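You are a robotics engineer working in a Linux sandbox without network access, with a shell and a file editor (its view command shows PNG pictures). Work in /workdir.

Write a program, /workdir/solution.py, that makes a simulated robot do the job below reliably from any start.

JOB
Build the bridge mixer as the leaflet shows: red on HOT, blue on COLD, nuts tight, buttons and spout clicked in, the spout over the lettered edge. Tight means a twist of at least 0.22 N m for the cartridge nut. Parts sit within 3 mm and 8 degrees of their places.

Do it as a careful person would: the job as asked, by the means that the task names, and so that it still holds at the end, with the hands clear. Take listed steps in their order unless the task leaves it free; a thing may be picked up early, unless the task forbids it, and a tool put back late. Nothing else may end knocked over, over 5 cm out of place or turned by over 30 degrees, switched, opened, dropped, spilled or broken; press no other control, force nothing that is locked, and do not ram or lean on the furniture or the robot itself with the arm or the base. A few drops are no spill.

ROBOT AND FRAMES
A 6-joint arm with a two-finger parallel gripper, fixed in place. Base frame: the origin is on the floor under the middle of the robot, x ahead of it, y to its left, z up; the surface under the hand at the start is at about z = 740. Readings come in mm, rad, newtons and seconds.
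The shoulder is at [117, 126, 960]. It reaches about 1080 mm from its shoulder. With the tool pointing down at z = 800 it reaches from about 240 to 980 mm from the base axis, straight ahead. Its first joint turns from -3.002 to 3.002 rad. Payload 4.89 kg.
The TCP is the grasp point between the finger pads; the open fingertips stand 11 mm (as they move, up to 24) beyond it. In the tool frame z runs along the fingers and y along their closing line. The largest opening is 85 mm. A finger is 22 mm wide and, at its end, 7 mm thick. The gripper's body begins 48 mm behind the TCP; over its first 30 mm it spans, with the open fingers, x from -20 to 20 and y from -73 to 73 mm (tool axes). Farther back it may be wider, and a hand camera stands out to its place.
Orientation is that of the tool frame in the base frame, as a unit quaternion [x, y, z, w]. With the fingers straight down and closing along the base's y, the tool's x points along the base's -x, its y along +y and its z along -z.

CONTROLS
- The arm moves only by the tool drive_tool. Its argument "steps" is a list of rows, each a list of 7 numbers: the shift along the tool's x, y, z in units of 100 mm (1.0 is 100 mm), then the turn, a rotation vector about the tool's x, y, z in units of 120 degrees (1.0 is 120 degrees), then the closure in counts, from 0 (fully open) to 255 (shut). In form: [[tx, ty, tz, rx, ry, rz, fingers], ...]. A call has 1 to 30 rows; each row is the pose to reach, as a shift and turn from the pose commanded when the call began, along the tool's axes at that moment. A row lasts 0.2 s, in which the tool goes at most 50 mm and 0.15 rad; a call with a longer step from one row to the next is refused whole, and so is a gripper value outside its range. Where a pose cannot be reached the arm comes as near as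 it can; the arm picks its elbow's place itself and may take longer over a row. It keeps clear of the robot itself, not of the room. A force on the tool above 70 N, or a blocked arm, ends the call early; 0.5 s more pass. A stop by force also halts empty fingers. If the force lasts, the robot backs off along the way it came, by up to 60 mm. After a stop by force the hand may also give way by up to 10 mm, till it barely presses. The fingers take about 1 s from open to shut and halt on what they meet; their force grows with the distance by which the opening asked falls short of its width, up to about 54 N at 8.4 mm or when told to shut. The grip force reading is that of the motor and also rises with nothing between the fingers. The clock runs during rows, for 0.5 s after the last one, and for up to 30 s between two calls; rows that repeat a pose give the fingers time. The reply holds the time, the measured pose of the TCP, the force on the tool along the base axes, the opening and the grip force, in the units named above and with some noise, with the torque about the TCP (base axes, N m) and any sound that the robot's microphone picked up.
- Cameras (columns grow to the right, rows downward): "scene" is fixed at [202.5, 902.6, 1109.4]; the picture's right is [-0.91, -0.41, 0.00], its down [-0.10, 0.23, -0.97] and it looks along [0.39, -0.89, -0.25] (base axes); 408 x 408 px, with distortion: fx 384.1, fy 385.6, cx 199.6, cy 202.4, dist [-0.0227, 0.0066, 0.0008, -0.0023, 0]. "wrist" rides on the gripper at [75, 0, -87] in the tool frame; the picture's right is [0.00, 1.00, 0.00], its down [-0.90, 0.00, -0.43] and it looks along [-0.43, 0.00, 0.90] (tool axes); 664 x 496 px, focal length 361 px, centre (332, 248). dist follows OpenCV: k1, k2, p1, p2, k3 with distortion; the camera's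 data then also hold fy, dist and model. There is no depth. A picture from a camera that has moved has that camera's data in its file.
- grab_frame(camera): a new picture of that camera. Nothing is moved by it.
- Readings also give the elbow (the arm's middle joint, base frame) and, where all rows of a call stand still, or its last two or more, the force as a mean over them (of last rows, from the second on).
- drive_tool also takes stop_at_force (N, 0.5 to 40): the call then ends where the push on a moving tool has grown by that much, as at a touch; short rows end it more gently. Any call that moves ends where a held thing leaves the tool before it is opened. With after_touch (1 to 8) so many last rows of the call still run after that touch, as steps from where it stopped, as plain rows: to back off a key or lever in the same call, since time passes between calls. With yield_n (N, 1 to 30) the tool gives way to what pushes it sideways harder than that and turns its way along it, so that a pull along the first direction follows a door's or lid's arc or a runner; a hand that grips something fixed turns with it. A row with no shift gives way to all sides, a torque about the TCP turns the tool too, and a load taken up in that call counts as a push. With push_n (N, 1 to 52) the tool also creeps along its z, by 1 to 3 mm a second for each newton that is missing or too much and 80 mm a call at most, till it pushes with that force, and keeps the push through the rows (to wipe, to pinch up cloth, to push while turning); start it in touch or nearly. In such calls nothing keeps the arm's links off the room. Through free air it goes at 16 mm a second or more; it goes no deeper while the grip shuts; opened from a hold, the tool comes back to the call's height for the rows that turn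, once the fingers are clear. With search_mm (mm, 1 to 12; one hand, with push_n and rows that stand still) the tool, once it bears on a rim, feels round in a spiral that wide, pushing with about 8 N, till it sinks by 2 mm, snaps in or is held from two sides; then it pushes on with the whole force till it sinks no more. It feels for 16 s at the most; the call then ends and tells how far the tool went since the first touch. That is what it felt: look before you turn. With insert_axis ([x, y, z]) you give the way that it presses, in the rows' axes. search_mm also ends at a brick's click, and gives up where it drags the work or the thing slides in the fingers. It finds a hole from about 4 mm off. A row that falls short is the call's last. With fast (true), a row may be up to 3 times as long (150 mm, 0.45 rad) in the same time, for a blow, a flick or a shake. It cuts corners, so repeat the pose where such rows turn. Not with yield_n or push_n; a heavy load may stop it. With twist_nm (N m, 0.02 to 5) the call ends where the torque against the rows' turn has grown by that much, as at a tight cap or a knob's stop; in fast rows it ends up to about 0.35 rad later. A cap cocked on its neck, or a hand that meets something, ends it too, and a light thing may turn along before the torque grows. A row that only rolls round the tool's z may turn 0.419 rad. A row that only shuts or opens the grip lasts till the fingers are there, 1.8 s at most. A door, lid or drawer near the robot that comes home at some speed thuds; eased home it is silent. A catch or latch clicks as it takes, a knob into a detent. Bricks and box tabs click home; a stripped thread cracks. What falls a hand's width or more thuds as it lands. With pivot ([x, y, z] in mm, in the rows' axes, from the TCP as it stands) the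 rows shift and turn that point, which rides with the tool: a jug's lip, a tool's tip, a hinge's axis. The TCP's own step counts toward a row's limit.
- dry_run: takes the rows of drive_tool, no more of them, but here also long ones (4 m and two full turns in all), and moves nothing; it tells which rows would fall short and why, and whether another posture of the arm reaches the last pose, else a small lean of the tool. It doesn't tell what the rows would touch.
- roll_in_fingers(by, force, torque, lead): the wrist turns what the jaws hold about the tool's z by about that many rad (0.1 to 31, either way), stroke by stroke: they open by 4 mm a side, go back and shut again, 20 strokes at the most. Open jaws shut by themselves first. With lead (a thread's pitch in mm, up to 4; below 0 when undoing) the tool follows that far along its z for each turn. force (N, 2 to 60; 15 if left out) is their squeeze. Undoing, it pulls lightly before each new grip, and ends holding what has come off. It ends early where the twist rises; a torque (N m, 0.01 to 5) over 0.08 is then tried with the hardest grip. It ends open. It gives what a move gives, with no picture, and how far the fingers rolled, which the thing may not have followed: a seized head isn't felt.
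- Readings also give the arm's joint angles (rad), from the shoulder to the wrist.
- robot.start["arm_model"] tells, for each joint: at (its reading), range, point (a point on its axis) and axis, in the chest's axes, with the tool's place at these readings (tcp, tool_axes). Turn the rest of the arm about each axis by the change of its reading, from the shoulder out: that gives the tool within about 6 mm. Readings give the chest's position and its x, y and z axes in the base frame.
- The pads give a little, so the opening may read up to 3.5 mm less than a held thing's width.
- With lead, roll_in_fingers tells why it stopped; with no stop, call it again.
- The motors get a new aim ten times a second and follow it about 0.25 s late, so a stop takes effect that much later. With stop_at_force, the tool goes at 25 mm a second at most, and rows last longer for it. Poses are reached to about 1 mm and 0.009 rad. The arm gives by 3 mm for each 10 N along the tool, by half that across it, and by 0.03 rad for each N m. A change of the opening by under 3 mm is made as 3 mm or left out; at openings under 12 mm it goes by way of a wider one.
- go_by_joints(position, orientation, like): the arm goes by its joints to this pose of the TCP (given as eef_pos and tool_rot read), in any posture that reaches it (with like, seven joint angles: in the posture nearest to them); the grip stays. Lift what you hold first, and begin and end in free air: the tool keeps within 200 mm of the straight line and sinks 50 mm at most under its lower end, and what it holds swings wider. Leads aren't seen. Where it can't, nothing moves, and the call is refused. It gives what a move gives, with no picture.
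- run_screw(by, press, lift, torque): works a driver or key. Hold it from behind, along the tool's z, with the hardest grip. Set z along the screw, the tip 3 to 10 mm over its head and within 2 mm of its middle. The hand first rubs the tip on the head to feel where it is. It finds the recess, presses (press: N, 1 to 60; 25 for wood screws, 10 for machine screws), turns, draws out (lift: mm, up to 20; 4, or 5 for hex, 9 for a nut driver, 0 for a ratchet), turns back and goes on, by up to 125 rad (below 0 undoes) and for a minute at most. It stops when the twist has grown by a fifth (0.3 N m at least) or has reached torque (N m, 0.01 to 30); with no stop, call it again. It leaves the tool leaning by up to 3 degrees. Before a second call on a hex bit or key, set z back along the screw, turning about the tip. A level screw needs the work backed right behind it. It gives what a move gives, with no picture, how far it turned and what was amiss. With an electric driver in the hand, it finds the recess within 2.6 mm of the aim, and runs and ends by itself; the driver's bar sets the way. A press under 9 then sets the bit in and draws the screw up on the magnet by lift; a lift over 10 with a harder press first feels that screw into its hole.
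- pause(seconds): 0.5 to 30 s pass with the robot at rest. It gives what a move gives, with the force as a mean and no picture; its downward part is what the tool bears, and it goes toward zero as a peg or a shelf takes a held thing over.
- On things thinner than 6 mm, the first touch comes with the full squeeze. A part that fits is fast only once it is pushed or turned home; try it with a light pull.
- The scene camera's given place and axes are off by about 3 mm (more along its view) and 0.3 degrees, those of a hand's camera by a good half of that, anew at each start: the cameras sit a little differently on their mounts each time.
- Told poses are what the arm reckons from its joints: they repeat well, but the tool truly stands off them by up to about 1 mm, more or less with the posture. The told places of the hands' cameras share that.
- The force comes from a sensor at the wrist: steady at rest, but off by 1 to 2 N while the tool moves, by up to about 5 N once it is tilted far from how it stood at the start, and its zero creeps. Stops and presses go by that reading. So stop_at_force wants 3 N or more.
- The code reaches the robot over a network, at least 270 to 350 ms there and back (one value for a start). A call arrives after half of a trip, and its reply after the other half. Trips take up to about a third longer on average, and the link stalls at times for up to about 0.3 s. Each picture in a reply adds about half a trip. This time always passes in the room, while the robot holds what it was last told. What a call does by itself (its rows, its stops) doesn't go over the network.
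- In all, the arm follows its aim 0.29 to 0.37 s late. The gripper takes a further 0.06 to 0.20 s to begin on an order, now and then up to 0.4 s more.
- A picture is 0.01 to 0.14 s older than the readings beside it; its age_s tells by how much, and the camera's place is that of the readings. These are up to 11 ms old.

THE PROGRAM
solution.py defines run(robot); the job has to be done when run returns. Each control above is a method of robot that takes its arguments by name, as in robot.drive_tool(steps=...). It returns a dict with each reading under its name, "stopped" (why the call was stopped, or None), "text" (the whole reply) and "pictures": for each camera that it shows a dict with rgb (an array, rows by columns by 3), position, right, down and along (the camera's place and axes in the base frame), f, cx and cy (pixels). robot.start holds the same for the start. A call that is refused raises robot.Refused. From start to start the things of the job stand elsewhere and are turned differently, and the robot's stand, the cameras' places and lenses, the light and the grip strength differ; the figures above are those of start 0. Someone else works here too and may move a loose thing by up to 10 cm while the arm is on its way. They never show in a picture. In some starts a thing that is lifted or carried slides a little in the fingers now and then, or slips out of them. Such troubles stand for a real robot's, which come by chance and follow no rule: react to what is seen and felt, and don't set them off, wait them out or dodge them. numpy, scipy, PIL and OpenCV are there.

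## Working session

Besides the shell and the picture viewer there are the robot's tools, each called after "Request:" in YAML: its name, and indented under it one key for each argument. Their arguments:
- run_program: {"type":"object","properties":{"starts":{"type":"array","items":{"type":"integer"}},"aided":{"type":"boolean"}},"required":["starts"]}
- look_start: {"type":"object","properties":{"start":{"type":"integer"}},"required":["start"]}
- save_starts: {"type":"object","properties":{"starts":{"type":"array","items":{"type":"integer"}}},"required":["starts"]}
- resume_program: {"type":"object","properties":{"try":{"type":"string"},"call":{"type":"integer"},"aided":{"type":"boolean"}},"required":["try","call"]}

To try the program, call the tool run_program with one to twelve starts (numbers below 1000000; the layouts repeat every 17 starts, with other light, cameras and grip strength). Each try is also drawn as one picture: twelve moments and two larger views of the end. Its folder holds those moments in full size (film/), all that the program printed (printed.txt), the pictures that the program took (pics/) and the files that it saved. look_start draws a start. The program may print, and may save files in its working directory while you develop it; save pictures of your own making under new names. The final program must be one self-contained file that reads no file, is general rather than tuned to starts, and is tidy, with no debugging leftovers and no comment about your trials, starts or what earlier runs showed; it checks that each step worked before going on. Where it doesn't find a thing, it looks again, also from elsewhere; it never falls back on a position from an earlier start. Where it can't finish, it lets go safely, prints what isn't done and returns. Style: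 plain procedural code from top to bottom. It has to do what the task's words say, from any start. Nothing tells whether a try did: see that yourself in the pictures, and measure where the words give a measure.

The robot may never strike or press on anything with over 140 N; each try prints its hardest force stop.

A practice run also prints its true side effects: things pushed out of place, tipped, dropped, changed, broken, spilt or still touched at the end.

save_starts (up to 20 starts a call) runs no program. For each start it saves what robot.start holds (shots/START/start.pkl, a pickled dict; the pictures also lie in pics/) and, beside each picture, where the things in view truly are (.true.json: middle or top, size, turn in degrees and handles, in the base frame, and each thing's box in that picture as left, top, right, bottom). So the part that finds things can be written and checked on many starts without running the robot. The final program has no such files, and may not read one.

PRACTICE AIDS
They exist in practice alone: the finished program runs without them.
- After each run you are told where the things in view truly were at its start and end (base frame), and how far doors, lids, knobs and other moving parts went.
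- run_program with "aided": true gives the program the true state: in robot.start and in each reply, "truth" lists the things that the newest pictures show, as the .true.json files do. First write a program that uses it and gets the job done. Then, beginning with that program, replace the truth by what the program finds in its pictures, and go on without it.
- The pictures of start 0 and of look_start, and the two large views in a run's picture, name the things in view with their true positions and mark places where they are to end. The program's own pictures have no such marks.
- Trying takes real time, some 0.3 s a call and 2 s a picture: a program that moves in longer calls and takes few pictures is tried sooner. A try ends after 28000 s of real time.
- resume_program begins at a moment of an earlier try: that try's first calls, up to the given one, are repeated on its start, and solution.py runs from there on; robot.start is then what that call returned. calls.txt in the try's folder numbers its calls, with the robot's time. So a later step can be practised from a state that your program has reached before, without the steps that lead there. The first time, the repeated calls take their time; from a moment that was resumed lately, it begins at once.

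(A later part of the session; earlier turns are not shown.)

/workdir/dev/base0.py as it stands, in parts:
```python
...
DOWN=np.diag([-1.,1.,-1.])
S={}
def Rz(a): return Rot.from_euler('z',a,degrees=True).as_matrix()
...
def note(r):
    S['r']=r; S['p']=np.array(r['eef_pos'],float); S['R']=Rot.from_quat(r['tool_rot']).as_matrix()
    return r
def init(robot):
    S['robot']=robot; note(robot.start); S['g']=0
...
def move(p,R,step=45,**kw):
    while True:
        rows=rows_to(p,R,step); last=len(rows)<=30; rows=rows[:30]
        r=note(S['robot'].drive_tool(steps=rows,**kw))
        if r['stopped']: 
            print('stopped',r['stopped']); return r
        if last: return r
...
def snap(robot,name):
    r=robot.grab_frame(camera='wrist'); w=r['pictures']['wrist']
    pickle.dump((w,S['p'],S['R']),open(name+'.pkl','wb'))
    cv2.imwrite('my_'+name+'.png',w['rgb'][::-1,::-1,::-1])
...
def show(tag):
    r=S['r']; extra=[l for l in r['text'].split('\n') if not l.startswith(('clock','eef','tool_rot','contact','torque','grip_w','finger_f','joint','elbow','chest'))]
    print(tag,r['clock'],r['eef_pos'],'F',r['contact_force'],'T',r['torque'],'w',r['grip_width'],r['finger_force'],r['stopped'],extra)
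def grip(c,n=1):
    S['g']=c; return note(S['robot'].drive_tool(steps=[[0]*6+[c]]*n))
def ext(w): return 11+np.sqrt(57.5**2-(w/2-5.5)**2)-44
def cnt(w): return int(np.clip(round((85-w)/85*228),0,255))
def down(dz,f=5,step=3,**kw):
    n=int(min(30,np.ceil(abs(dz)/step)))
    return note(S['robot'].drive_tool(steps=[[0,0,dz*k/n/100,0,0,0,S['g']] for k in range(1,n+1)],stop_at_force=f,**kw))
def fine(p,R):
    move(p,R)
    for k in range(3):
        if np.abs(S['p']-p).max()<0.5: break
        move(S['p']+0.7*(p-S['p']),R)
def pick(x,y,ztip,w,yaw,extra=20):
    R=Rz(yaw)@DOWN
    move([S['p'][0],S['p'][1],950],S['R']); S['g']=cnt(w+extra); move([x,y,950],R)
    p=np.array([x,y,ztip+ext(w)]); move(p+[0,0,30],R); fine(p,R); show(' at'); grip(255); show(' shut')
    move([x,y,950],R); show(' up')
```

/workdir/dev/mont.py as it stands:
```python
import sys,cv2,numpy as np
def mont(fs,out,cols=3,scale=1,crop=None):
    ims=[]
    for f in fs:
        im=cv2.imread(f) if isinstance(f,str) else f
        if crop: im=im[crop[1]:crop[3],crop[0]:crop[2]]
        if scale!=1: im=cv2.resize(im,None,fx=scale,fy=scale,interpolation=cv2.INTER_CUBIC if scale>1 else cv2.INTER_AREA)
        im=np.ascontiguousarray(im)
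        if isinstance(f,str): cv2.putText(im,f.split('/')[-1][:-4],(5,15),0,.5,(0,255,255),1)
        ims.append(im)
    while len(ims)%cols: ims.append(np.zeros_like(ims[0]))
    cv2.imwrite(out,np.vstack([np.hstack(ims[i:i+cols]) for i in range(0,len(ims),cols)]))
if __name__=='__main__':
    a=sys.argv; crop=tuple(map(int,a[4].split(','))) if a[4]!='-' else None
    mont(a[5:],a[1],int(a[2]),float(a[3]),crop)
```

View /tmp/a.png

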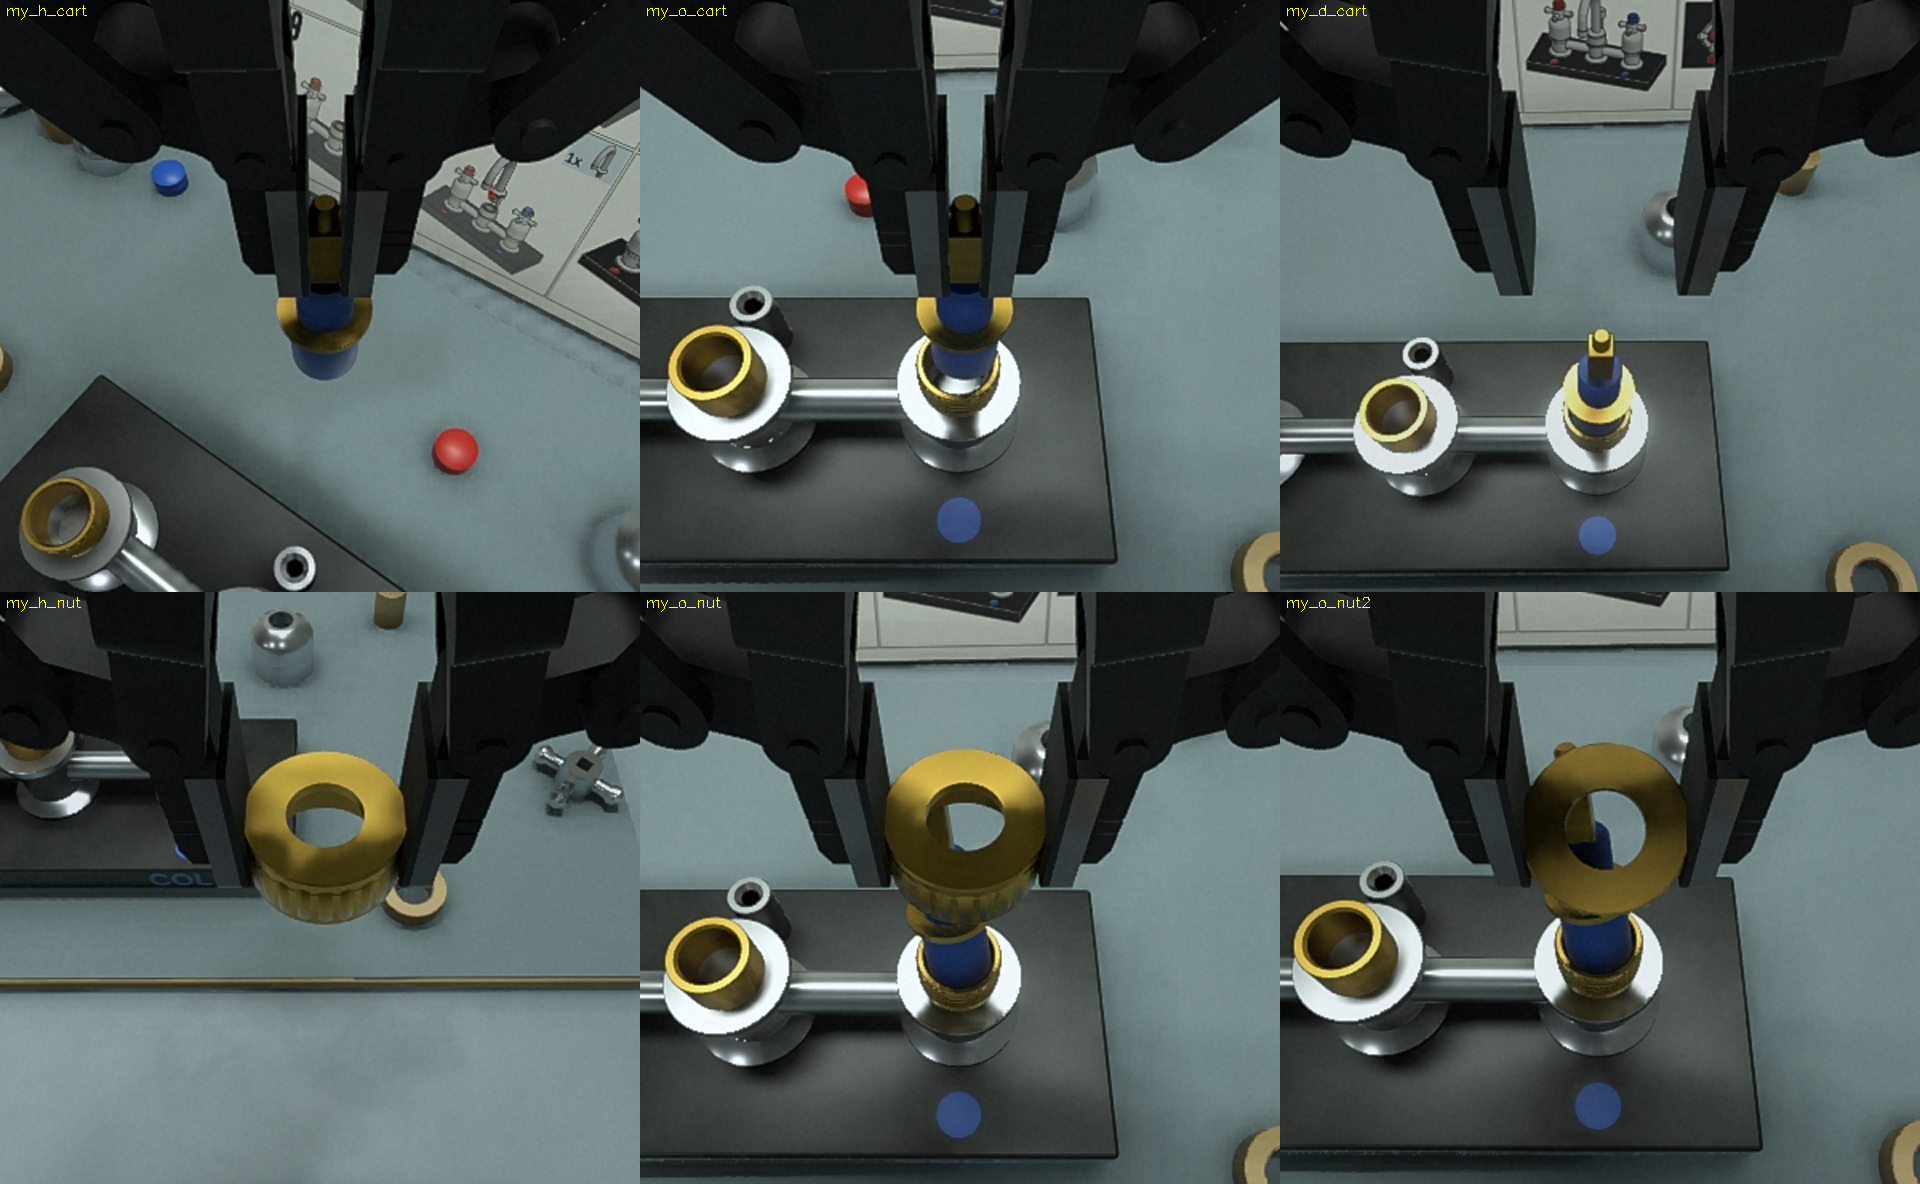

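```bash
cd /workdir; python3 - <<'E'
s=open('dev/base0.py').read()
s=s.replace("r['stopped'],extra)","(r['stopped'] or '')[:40],[e[:150] for e in extra if not e.startswith('stopped in row')])")
s=s.replace("def cnt(w): return int(np.clip(round((85-w)/85*228),0,255))","def cnt(w): return int(np.clip(round((85.3-w)*3),0,255))")
s+='''
def profile(tag,dz,step=2,fmax=45):
    out=[]
    for k in range(int(dz/step)):
        r=note(S['robot'].drive_tool(steps=[[0,0,step/100,0,0,0,S['g']]]))
        out.append('%.1f:%.0f(%.0f,%.0f)'%(S['p'][2],r['contact_force'][2],*r['contact_force'][:2]))
        ex=[l for l in r['text'].split('\\n') if 'sound' in l or 'click' in l]
        if ex: out.append(str(ex))
        if r['contact_force'][2]>fmax or r['stopped']: break
    print(tag,' '.join(out))
def away(w):
    grip(cnt(w)); show(' open'); move([S['p'][0],S['p'][1],950],S['R'])
'''
open('dev/base0.py','w').write(s)
E
cat dev/base0.py > solution.py; cat >> solution.py <<'E'
def run(robot):
    t0=time.time()
    init(robot)
    X,Y=610,-95
    pick(696,7,801,8,35)
    move([X,Y,950],DOWN)
    fine(np.array([X,Y,826+49+ext(8)+3]),DOWN); show('over')
    profile('cart',50,2.5); away(25); snap(robot,'d_cart')
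    pick(462,-165,743,34,0)
    move([X,Y,950],DOWN)
    fine(np.array([X,Y,876+3+ext(34)]),DOWN); show('over')
    down(70,5); show('nut on'); snap(robot,'o_nut2')
    for k in range(2):
        note(robot.roll_in_fingers(by=12,force=20,torque=0.3,lead=1.5)); show('roll'); snap(robot,'r_nut%d'%k)
    away(55); move([X,Y,950],DOWN); snap(robot,'d_nut')
    print(time.time()-t0)
E
```

```text
(no output)
```

Request:
run_program:
  starts: [0]

```text
start 0: the program ran to its end; ended at 172 s after 52 calls; force stops 0; side effects: none; picture: runs/006_start0/film.png
truly, at the start (base frame, mm): red cartridge middle [442.0, -368.0, 753.0], turned -77.0 degrees; tap shroud middle [569.0, 367.0, 757.0], turned 4.0 degrees; cross handle middle [627.0, 250.0, 761.0], turned 105.0 degrees; blue cartridge middle [696.0, 7.0, 787.0], turned -145.0 degrees; tap shroud middle [738.0, -139.0, 769.0], turned 14.0 degrees; cross handle middle [631.0, -322.0, 761.0], turned 50.0 degrees; flow limiter middle [807.0, -318.0, 760.0], turned 23.0 degrees; spout ring middle [783.0, 235.0, 760.0], turned -14.0 degrees; lift rod middle [785.0, -215.0, 793.0], turned -90.0 degrees; cartridge nut middle [474.0, 194.0, 748.0], turned 165.0 degrees; red button middle [735.0, -45.0, 758.0], turned 96.0 degrees; cartridge nut middle [462.0, -165.0, 748.0], turned -135.0 degrees; blue button middle [788.0, 186.0, 758.0], turned 124.0 degrees; swan-neck spout middle [786.0, 366.0, 757.0], turned 63.0 degrees; mixer base middle [610.0, -15.0, 789.0], turned -90.0 degrees; mixer board middle [660.0, -15.0, 758.0], turned -90.0 degrees
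truly, at the end (base frame, mm): red cartridge middle [442.0, -368.0, 753.0], turned -77.0 degrees; tap shroud middle [569.0, 367.0, 757.0], turned 4.0 degrees; cross handle middle [627.0, 250.0, 761.0], turned 105.0 degrees; blue cartridge middle [610.0, -93.0, 835.0], turned 179.0 degrees; tap shroud middle [738.0, -139.0, 769.0], turned 14.0 degrees; cross handle middle [631.0, -322.0, 761.0], turned 50.0 degrees; flow limiter middle [807.0, -318.0, 760.0], turned 23.0 degrees; spout ring middle [783.0, 235.0, 760.0], turned -14.0 degrees; lift rod middle [785.0, -215.0, 793.0], turned -90.0 degrees; cartridge nut middle [474.0, 194.0, 748.0], turned 165.0 degrees; red button middle [735.0, -45.0, 758.0], turned 96.0 degrees; cartridge nut middle [610.0, -93.0, 823.0], turned 39.0 degrees; blue button middle [788.0, 186.0, 758.0], turned 124.0 degrees; swan-neck spout middle [786.0, 366.0, 757.0], turned 63.0 degrees; mixer base middle [610.0, -15.0, 789.0], turned -90.0 degrees; mixer board middle [660.0, -15.0, 758.0], turned -90.0 degrees
 at 10.1 [696.6, 8.2, 825.0] F [0.3, -0.2, 0.1] T [0.03, 0.05, 0.0] w 27.3 0.1  []
 shut 11.9 [696.5, 8.1, 825.0] F [0.1, -0.1, 0.1] T [0.02, 0.04, 0.0] w 8.1 53.3  ['mean force: [0.08, -0.15, 0.04]']
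 up 13.4 [695.1, 7.2, 949.8] F [0.5, -0.6, -0.2] T [0.07, 0.05, -0.02] w 8.1 53.2  []
over 16.8 [610.2, -95.1, 902.7] F [-0.2, 0.2, -0.5] T [-0.04, -0.01, 0.0] w 8.1 53.5  []
cart 900.2:-1(0,0) 898.2:-1(0,0) 897.0:2(1,1) 894.3:4(2,4) 892.2:5(2,3) 890.9:6(2,3) 888.7:6(2,2) 885.6:6(3,2) 883.1:7(2,3) 880.8:7(2,2) 878.3:7(1,3) 876.2:7(1,3) 873.8:6(1,2) 872.8:12(1,3) 872.8:17(-1,5) 872.7:23(-1,3) 872.7:29(-4,6) 872.7:32(-5,6) 872.4:40(-6,7) 870.3:40(-6,7)
 open 42.7 [611.8, -94.2, 870.4] F [0.6, -0.3, 0.4] T [0.02, 0.08, 0.02] w 24.9 0.0  ['mean force: [0.35, -0.25, 0.31]']
 at 50.8 [462.0, -164.9, 766.3] F [1.1, -0.1, 0.1] T [0.0, 0.16, -0.02] w 53.6 0.0  []
 shut 52.6 [462.1, -165.0, 766.7] F [0.7, -0.1, 0.0] T [0.02, 0.11, -0.01] w 33.1 54.1  ['mean force: [0.67, -0.08, 0.11]']
 up 54.5 [461.9, -164.5, 950.2] F [0.5, 0.1, -0.6] T [-0.01, 0.06, -0.02] w 33.1 54.0  []
over 57.8 [610.1, -95.0, 902.7] F [0.7, -0.3, -0.1] T [0.04, 0.11, 0.0] w 33.1 53.2  []
nut on 62.6 [610.7, -95.1, 852.3] F [0.0, 0.0, 0.4] T [0.08, 0.01, -0.01] w 33.1 53.9 stopped in row 20: the force on the tool []
roll 107.2 [610.0, -94.0, 851.5] F [0.6, 0.1, 0.0] T [-0.02, 0.1, -0.01] w 50.5 0.0  ['mean force: [0.69, 0.31, 0.01]', 'fingers rolled: 12.008', 'strokes: 5']
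roll 166.5 [610.6, -93.6, 850.6] F [0.4, -0.3, -0.1] T [0.03, 0.08, -0.02] w 50.5 0.1 the twist at the wrist rose to the torqu ['mean force: [0.35, -0.25, -0.05]', 'fingers rolled: 9.966', 'strokes: 6', 'stopped: the twist at the wrist rose to the torque asked for']
 open 168.5 [610.6, -93.6, 850.6] F [0.5, -0.3, 0.0] T [0.03, 0.09, -0.02] w 55.1 0.1  ['mean force: [0.34, -0.22, -0.06]']
337.413250207901
```

```bash
cd /workdir/runs/006_start0; tail -14 calls.txt;  python3 /workdir/dev/mont.py /tmp/a.png 5 1.6 212,90,452,380 my_d_cart.png my_o_nut2.png my_r_nut0.png my_r_nut1.png my_d_nut.png
```

```text
39 52.6 s drive_tool
40 54.5 s drive_tool
41 56.4 s drive_tool
42 57.8 s drive_tool
43 62.6 s drive_tool
44 63.0 s grab_frame
45 107.2 s roll_in_fingers
46 107.5 s grab_frame
47 166.5 s roll_in_fingers
48 166.9 s grab_frame
49 168.5 s drive_tool
50 170.1 s drive_tool
51 171.2 s drive_tool
52 171.6 s grab_frame
```

View /tmp/a.png

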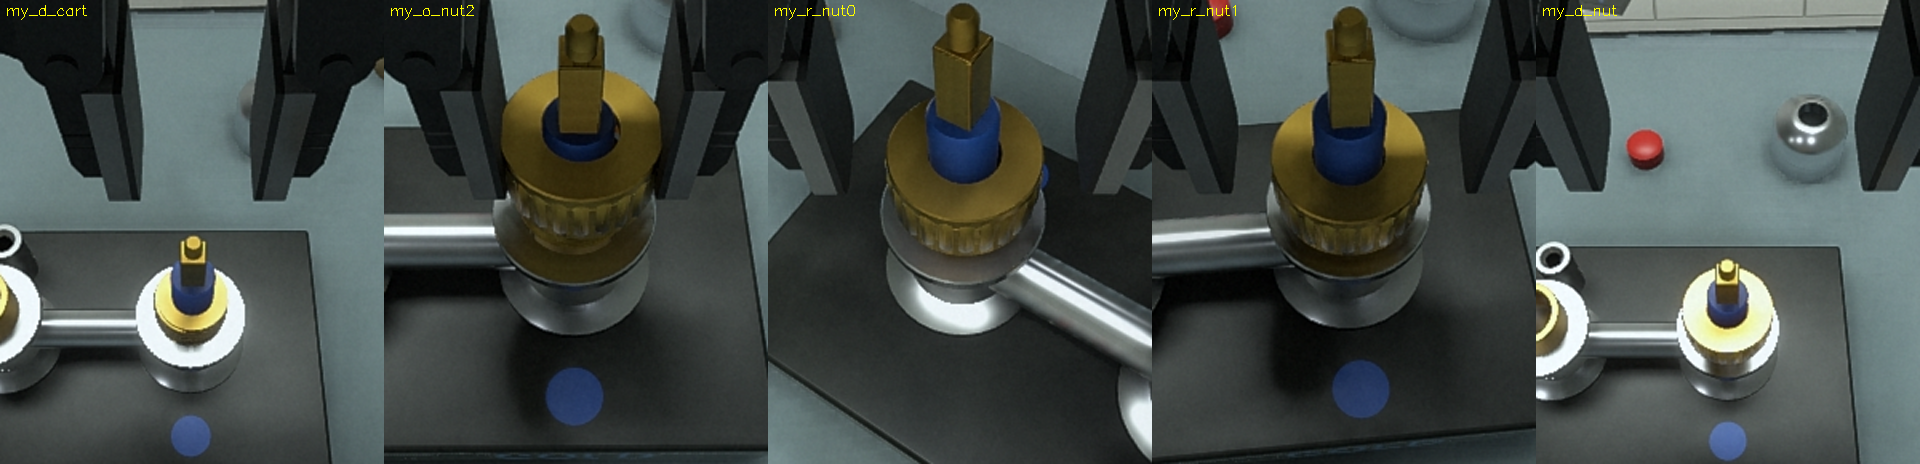

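```bash
cd /workdir; cat dev/base0.py > solution.py; cat >> solution.py <<'E'
def roll(a,dz=0,**kw):
    n=int(np.ceil(abs(a)/0.41))
    return note(S['robot'].drive_tool(steps=[[0,0,dz*k/n/100,0,0,a*k/n/np.radians(120),S['g']] for k in range(1,n+1)],**kw))
def j6(): return S['r']['joint angles'][6]
def run(robot):
    t0=time.time()
    init(robot); S['g']=255
    X,Y=610,-93
    roll(-2.9-j6()); R=Rz(np.degrees(np.arctan2(S['R'][1,0],S['R'][0,0]))+180)@DOWN
    fine(np.array([X,Y,876+3+ext(34)]),R); show('over')
    down(70,5); show('nut on'); print(time.time()-t0)
    for k in range(6):
        a=j6(); roll(2.9-j6(),push_n=4,twist_nm=0.3); show('stroke %.2f'%(j6()-a))
        if S['r']['stopped']: break
        grip(cnt(42)); roll(-2.9-j6()); grip(255)
    print(time.time()-t0)
    away(55); roll(-j6()); move([X,Y,950],DOWN); snap(robot,'d_nut')
    pick(738,-139,760,42,0); move([X,Y,950],DOWN); snap(robot,'h_shroud')
    fine(np.array([X,Y,874+8+ext(42)]),DOWN); down(42,5); show('shroud');
    profile('shroud',30,2.5,15); away(55); snap(robot,'d_shroud')
    pick(631,-322,754,32,5,extra=25); snap(robot,'h_handle'); R=Rz(-45)@DOWN; move([X,Y,950],R)
    fine(np.array([X,Y,873+2+ext(32)]),R); snap(robot,'o_handle'); profile('handle',40,2.5,30); away(55); move([X,Y,950],DOWN); snap(robot,'d_handle')
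    pick(788,186,755,21,90); snap(robot,'h_button'); move([X,Y,950],DOWN)
    fine(np.array([X,Y,873+3+ext(21)]),DOWN); profile('button',30,1.5,40); away(40); snap(robot,'d_button')
    Y=-15
    pick(807,-318,761,18,0); snap(robot,'h_lim'); move([X,Y,950],DOWN)
    fine(np.array([X,Y,828+9+ext(18)]),DOWN); profile('lim',20,1.5,15); away(30); snap(robot,'d_lim')
    print(time.time()-t0)
E
```

```text
(no output)
```

Request:
resume_program:
  try: "006_start0"
  call: 41

```text
start 0: the program ran to its end; ended at 276 s after 141 calls; force stops 0; side effects: none; picture: runs/007_start0/film.png
truly, at the start (base frame, mm): red cartridge middle [442.0, -368.0, 753.0], turned -77.0 degrees; tap shroud middle [569.0, 367.0, 757.0], turned 4.0 degrees; cross handle middle [627.0, 250.0, 761.0], turned 105.0 degrees; blue cartridge middle [696.0, 7.0, 787.0], turned -145.0 degrees; tap shroud middle [738.0, -139.0, 769.0], turned 14.0 degrees; cross handle middle [631.0, -322.0, 761.0], turned 50.0 degrees; flow limiter middle [807.0, -318.0, 760.0], turned 23.0 degrees; spout ring middle [783.0, 235.0, 760.0], turned -14.0 degrees; lift rod middle [785.0, -215.0, 793.0], turned -90.0 degrees; cartridge nut middle [474.0, 194.0, 748.0], turned 165.0 degrees; red button middle [735.0, -45.0, 758.0], turned 96.0 degrees; cartridge nut middle [462.0, -165.0, 748.0], turned -135.0 degrees; blue button middle [788.0, 186.0, 758.0], turned 124.0 degrees; swan-neck spout middle [786.0, 366.0, 757.0], turned 63.0 degrees; mixer base middle [610.0, -15.0, 789.0], turned -90.0 degrees; mixer board middle [660.0, -15.0, 758.0], turned -90.0 degrees
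truly, at the end (base frame, mm): red cartridge middle [442.0, -368.0, 753.0], turned -77.0 degrees; tap shroud middle [569.0, 367.0, 757.0], turned 4.0 degrees; cross handle middle [627.0, 250.0, 761.0], turned 105.0 degrees; tap shroud middle [611.0, -93.0, 827.0], turned 14.0 degrees; cross handle middle [611.0, -93.0, 855.0], turned 0.0 degrees; flow limiter middle [610.0, -15.0, 792.0], turned 20.0 degrees; spout ring middle [783.0, 235.0, 760.0], turned -14.0 degrees; lift rod middle [785.0, -215.0, 793.0], turned -90.0 degrees; cartridge nut middle [474.0, 194.0, 748.0], turned 165.0 degrees; red button middle [735.0, -45.0, 758.0], turned 96.0 degrees; blue button middle [611.0, -93.0, 871.0], turned 30.0 degrees; swan-neck spout middle [786.0, 366.0, 757.0], turned 64.0 degrees; mixer base middle [610.0, -15.0, 789.0], turned -90.0 degrees; mixer board middle [660.0, -15.0, 758.0], turned -90.0 degrees; mixer leaflet middle [939.0, -41.0, 873.0], turned -88.0 degrees
19.1 [737.9, -138.3, 950.3] F [0.6, 0.0, -0.9] T [-0.01, 0.09, -0.02] w 41.2 53.9  []
shroud 130.0 [609.6, -93.3, 862.8] F [0.9, -0.2, -0.8] T [0.03, 0.13, 0.01] w 41.2 53.7  []
shroud 860.5:-1(1,-0) 858.0:0(0,0) 855.5:0(0,0) 852.3:-0(1,-0) 850.0:0(0,-0) 847.7:0(0,-0) 845.5:-0(1,-0) 843.2:-0(0,-1) 840.6:2(0,-0) 840.6:6(0,0) 840.6:13(-2,2) 840.5:19(-3,-2)
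 open 146.2 [610.1, -93.1, 840.4] F [0.1, -0.8, 0.1] T [0.12, 0.02, -0.01] w 54.8 0.0  ['mean force: [0.11, -0.49, 0.23]']
 at 156.4 [631.3, -322.4, 778.0] F [0.3, 0.1, 0.4] T [-0.04, 0.04, 0.01] w 58.0 0.1  []
 shut 158.6 [631.3, -322.3, 778.2] F [0.4, -0.2, 1.1] T [-0.02, 0.03, 0.02] w 35.7 53.5  ['mean force: [0.22, 0.1, 0.64]']
 up 160.3 [629.7, -321.8, 949.9] F [0.0, 0.0, -0.9] T [0.0, -0.01, -0.01] w 35.7 53.6  []
handle 896.4:-0(0,-0) 894.1:-0(0,-0) 891.4:-0(0,0) 888.5:-1(0,-0) 886.4:-0(0,-1) 884.0:-1(0,-0) 881.7:-0(0,-0) 879.3:-0(0,-0) 875.9:-1(0,-0) 873.9:-1(0,-0) 872.1:1(0,-0) 872.1:8(-1,1) 872.1:15(-2,1) 872.1:20(-4,2) 872.1:27(-5,2) 872.1:31(-4,-0)
 open 186.6 [610.5, -93.4, 872.1] F [0.5, -0.1, 0.6] T [0.02, 0.07, 0.0] w 54.5 0.1  ['mean force: [0.16, -0.24, 0.52]']
 at 198.4 [788.2, 185.9, 779.4] F [0.8, -0.4, -0.1] T [0.03, 0.12, -0.01] w 40.3 0.1  []
 shut 200.1 [788.0, 185.9, 779.6] F [0.3, -0.2, 0.3] T [-0.01, 0.06, -0.02] w 20.3 53.8  ['mean force: [0.55, -0.18, 0.29]']
 up 202.0 [788.2, 186.2, 950.0] F [0.6, 0.4, 0.2] T [-0.03, 0.08, -0.03] w 20.3 54.1  []
button 898.9:0(0,0) 897.9:0(0,-0) 896.1:2(0,-1) 894.2:1(1,-2) 893.7:1(2,-3) 893.1:4(0,-1) 893.0:7(0,-3) 893.0:9(0,-3) 892.9:14(-1,-2) 892.9:16(-2,-2) 892.8:20(-2,-2) 892.7:23(-3,-1) 891.9:26(-5,-2) 891.9:28(-4,-1) 891.9:32(-5,-1) 891.9:35(-6,-0) 890.8:37(-6,-0) 889.9:37(-6,-0) 888.0:36(-5,0) 887.8:39(-7,-0)
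 open 233.4 [611.0, -93.8, 887.8] F [0.1, 0.0, 0.3] T [0.01, 0.0, -0.02] w 40.3 0.0  ['mean force: [0.12, -0.11, 0.26]']
 at 245.4 [806.8, -318.1, 785.8] F [0.4, 0.6, -0.1] T [-0.08, 0.07, -0.01] w 37.1 0.1  []
 shut 247.4 [806.9, -318.0, 785.8] F [0.3, 0.3, 0.3] T [-0.05, 0.05, -0.04] w 16.8 53.8  ['mean force: [0.25, 0.12, -0.12]']
 up 249.2 [806.0, -318.0, 949.7] F [0.4, 0.3, 0.2] T [-0.02, 0.08, 0.0] w 16.8 53.9  []
lim 860.0:-0(0,-0) 858.1:0(0,-0) 856.9:0(-0,0) 855.0:0(0,-0) 854.1:0(0,-0) 852.0:-0(0,-0) 850.7:-0(1,-0) 850.3:3(-0,-0) 850.2:5(-1,0) 850.2:10(-1,0) 850.2:13(-2,0) 850.2:18(-4,1)
 open 274.1 [609.6, -14.9, 850.3] F [0.7, 0.0, 0.4] T [0.0, 0.1, -0.02] w 29.6 0.1  ['mean force: [0.5, -0.16, 0.47]']
390.59236240386963
```

```bash
cd /workdir/runs/007_start0; head -12 printed.txt | cut -c1-230;  python3 /workdir/dev/mont.py /tmp/a.png 5 1.6 212,60,452,380 my_d_nut.png my_h_shroud.png my_d_shroud.png my_h_handle.png my_o_handle.png my_d_handle.png my_h_button.png my_d_button.png my_h_lim.png my_d_lim.png; tail -3 calls.txt
```

```text
over 60.1 [610.2, -92.6, 902.5] F [0.3, -0.5, -0.6] T [0.07, 0.05, 0.0] w 33.1 53.3  []
nut on 65.3 [610.1, -93.6, 846.0] F [0.3, -0.5, 0.1] T [0.04, 0.09, -0.02] w 33.1 53.7 stopped in row 21: the force on the tool []
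15.950247764587402
stroke 5.79 69.5 [610.0, -93.5, 844.5] F [-2.5, -1.0, 3.0] T [-0.06, 0.36, 0.05] w 33.1 53.2  []
stroke 5.80 81.6 [610.3, -93.5, 842.2] F [-0.5, -0.9, 3.0] T [0.05, 0.07, 0.01] w 33.1 53.2  []
stroke 5.80 93.2 [610.5, -93.7, 839.7] F [-0.1, -1.1, 2.8] T [0.04, 0.09, 0.03] w 33.6 53.6  []
stroke 1.76 102.7 [610.8, -93.2, 837.7] F [1.5, -0.7, 0.3] T [0.05, 0.17, -0.55] w 33.1 53.4 stopped in row 6: the torque grew by the []
107.01555800437927
 open 104.3 [610.8, -93.2, 837.7] F [0.6, -0.1, 0.2] T [0.02, 0.09, 0.0] w 54.5 0.0  ['mean force: [0.4, -0.08, -0.08]']
 at 115.6 [737.6, -138.9, 782.3] F [0.0, 0.1, 0.0] T [-0.01, 0.02, -0.01] w 61.5 0.0  []
 shut 117.4 [737.7, -138.9, 782.6] F [-0.1, -0.1, -0.2] T [0.05, 0.05, 0.0] w 41.2 53.8  ['mean force: [0.04, -0.18, -0.06]']
 up 119.1 [737.9, -138.3, 950.3] F [0.6, 0.0, -0.9] T [-0.01, 0.09, -0.02] w 41.2 53.9  []
180 274.1 s drive_tool
181 275.6 s drive_tool
182 276.0 s grab_frame
```

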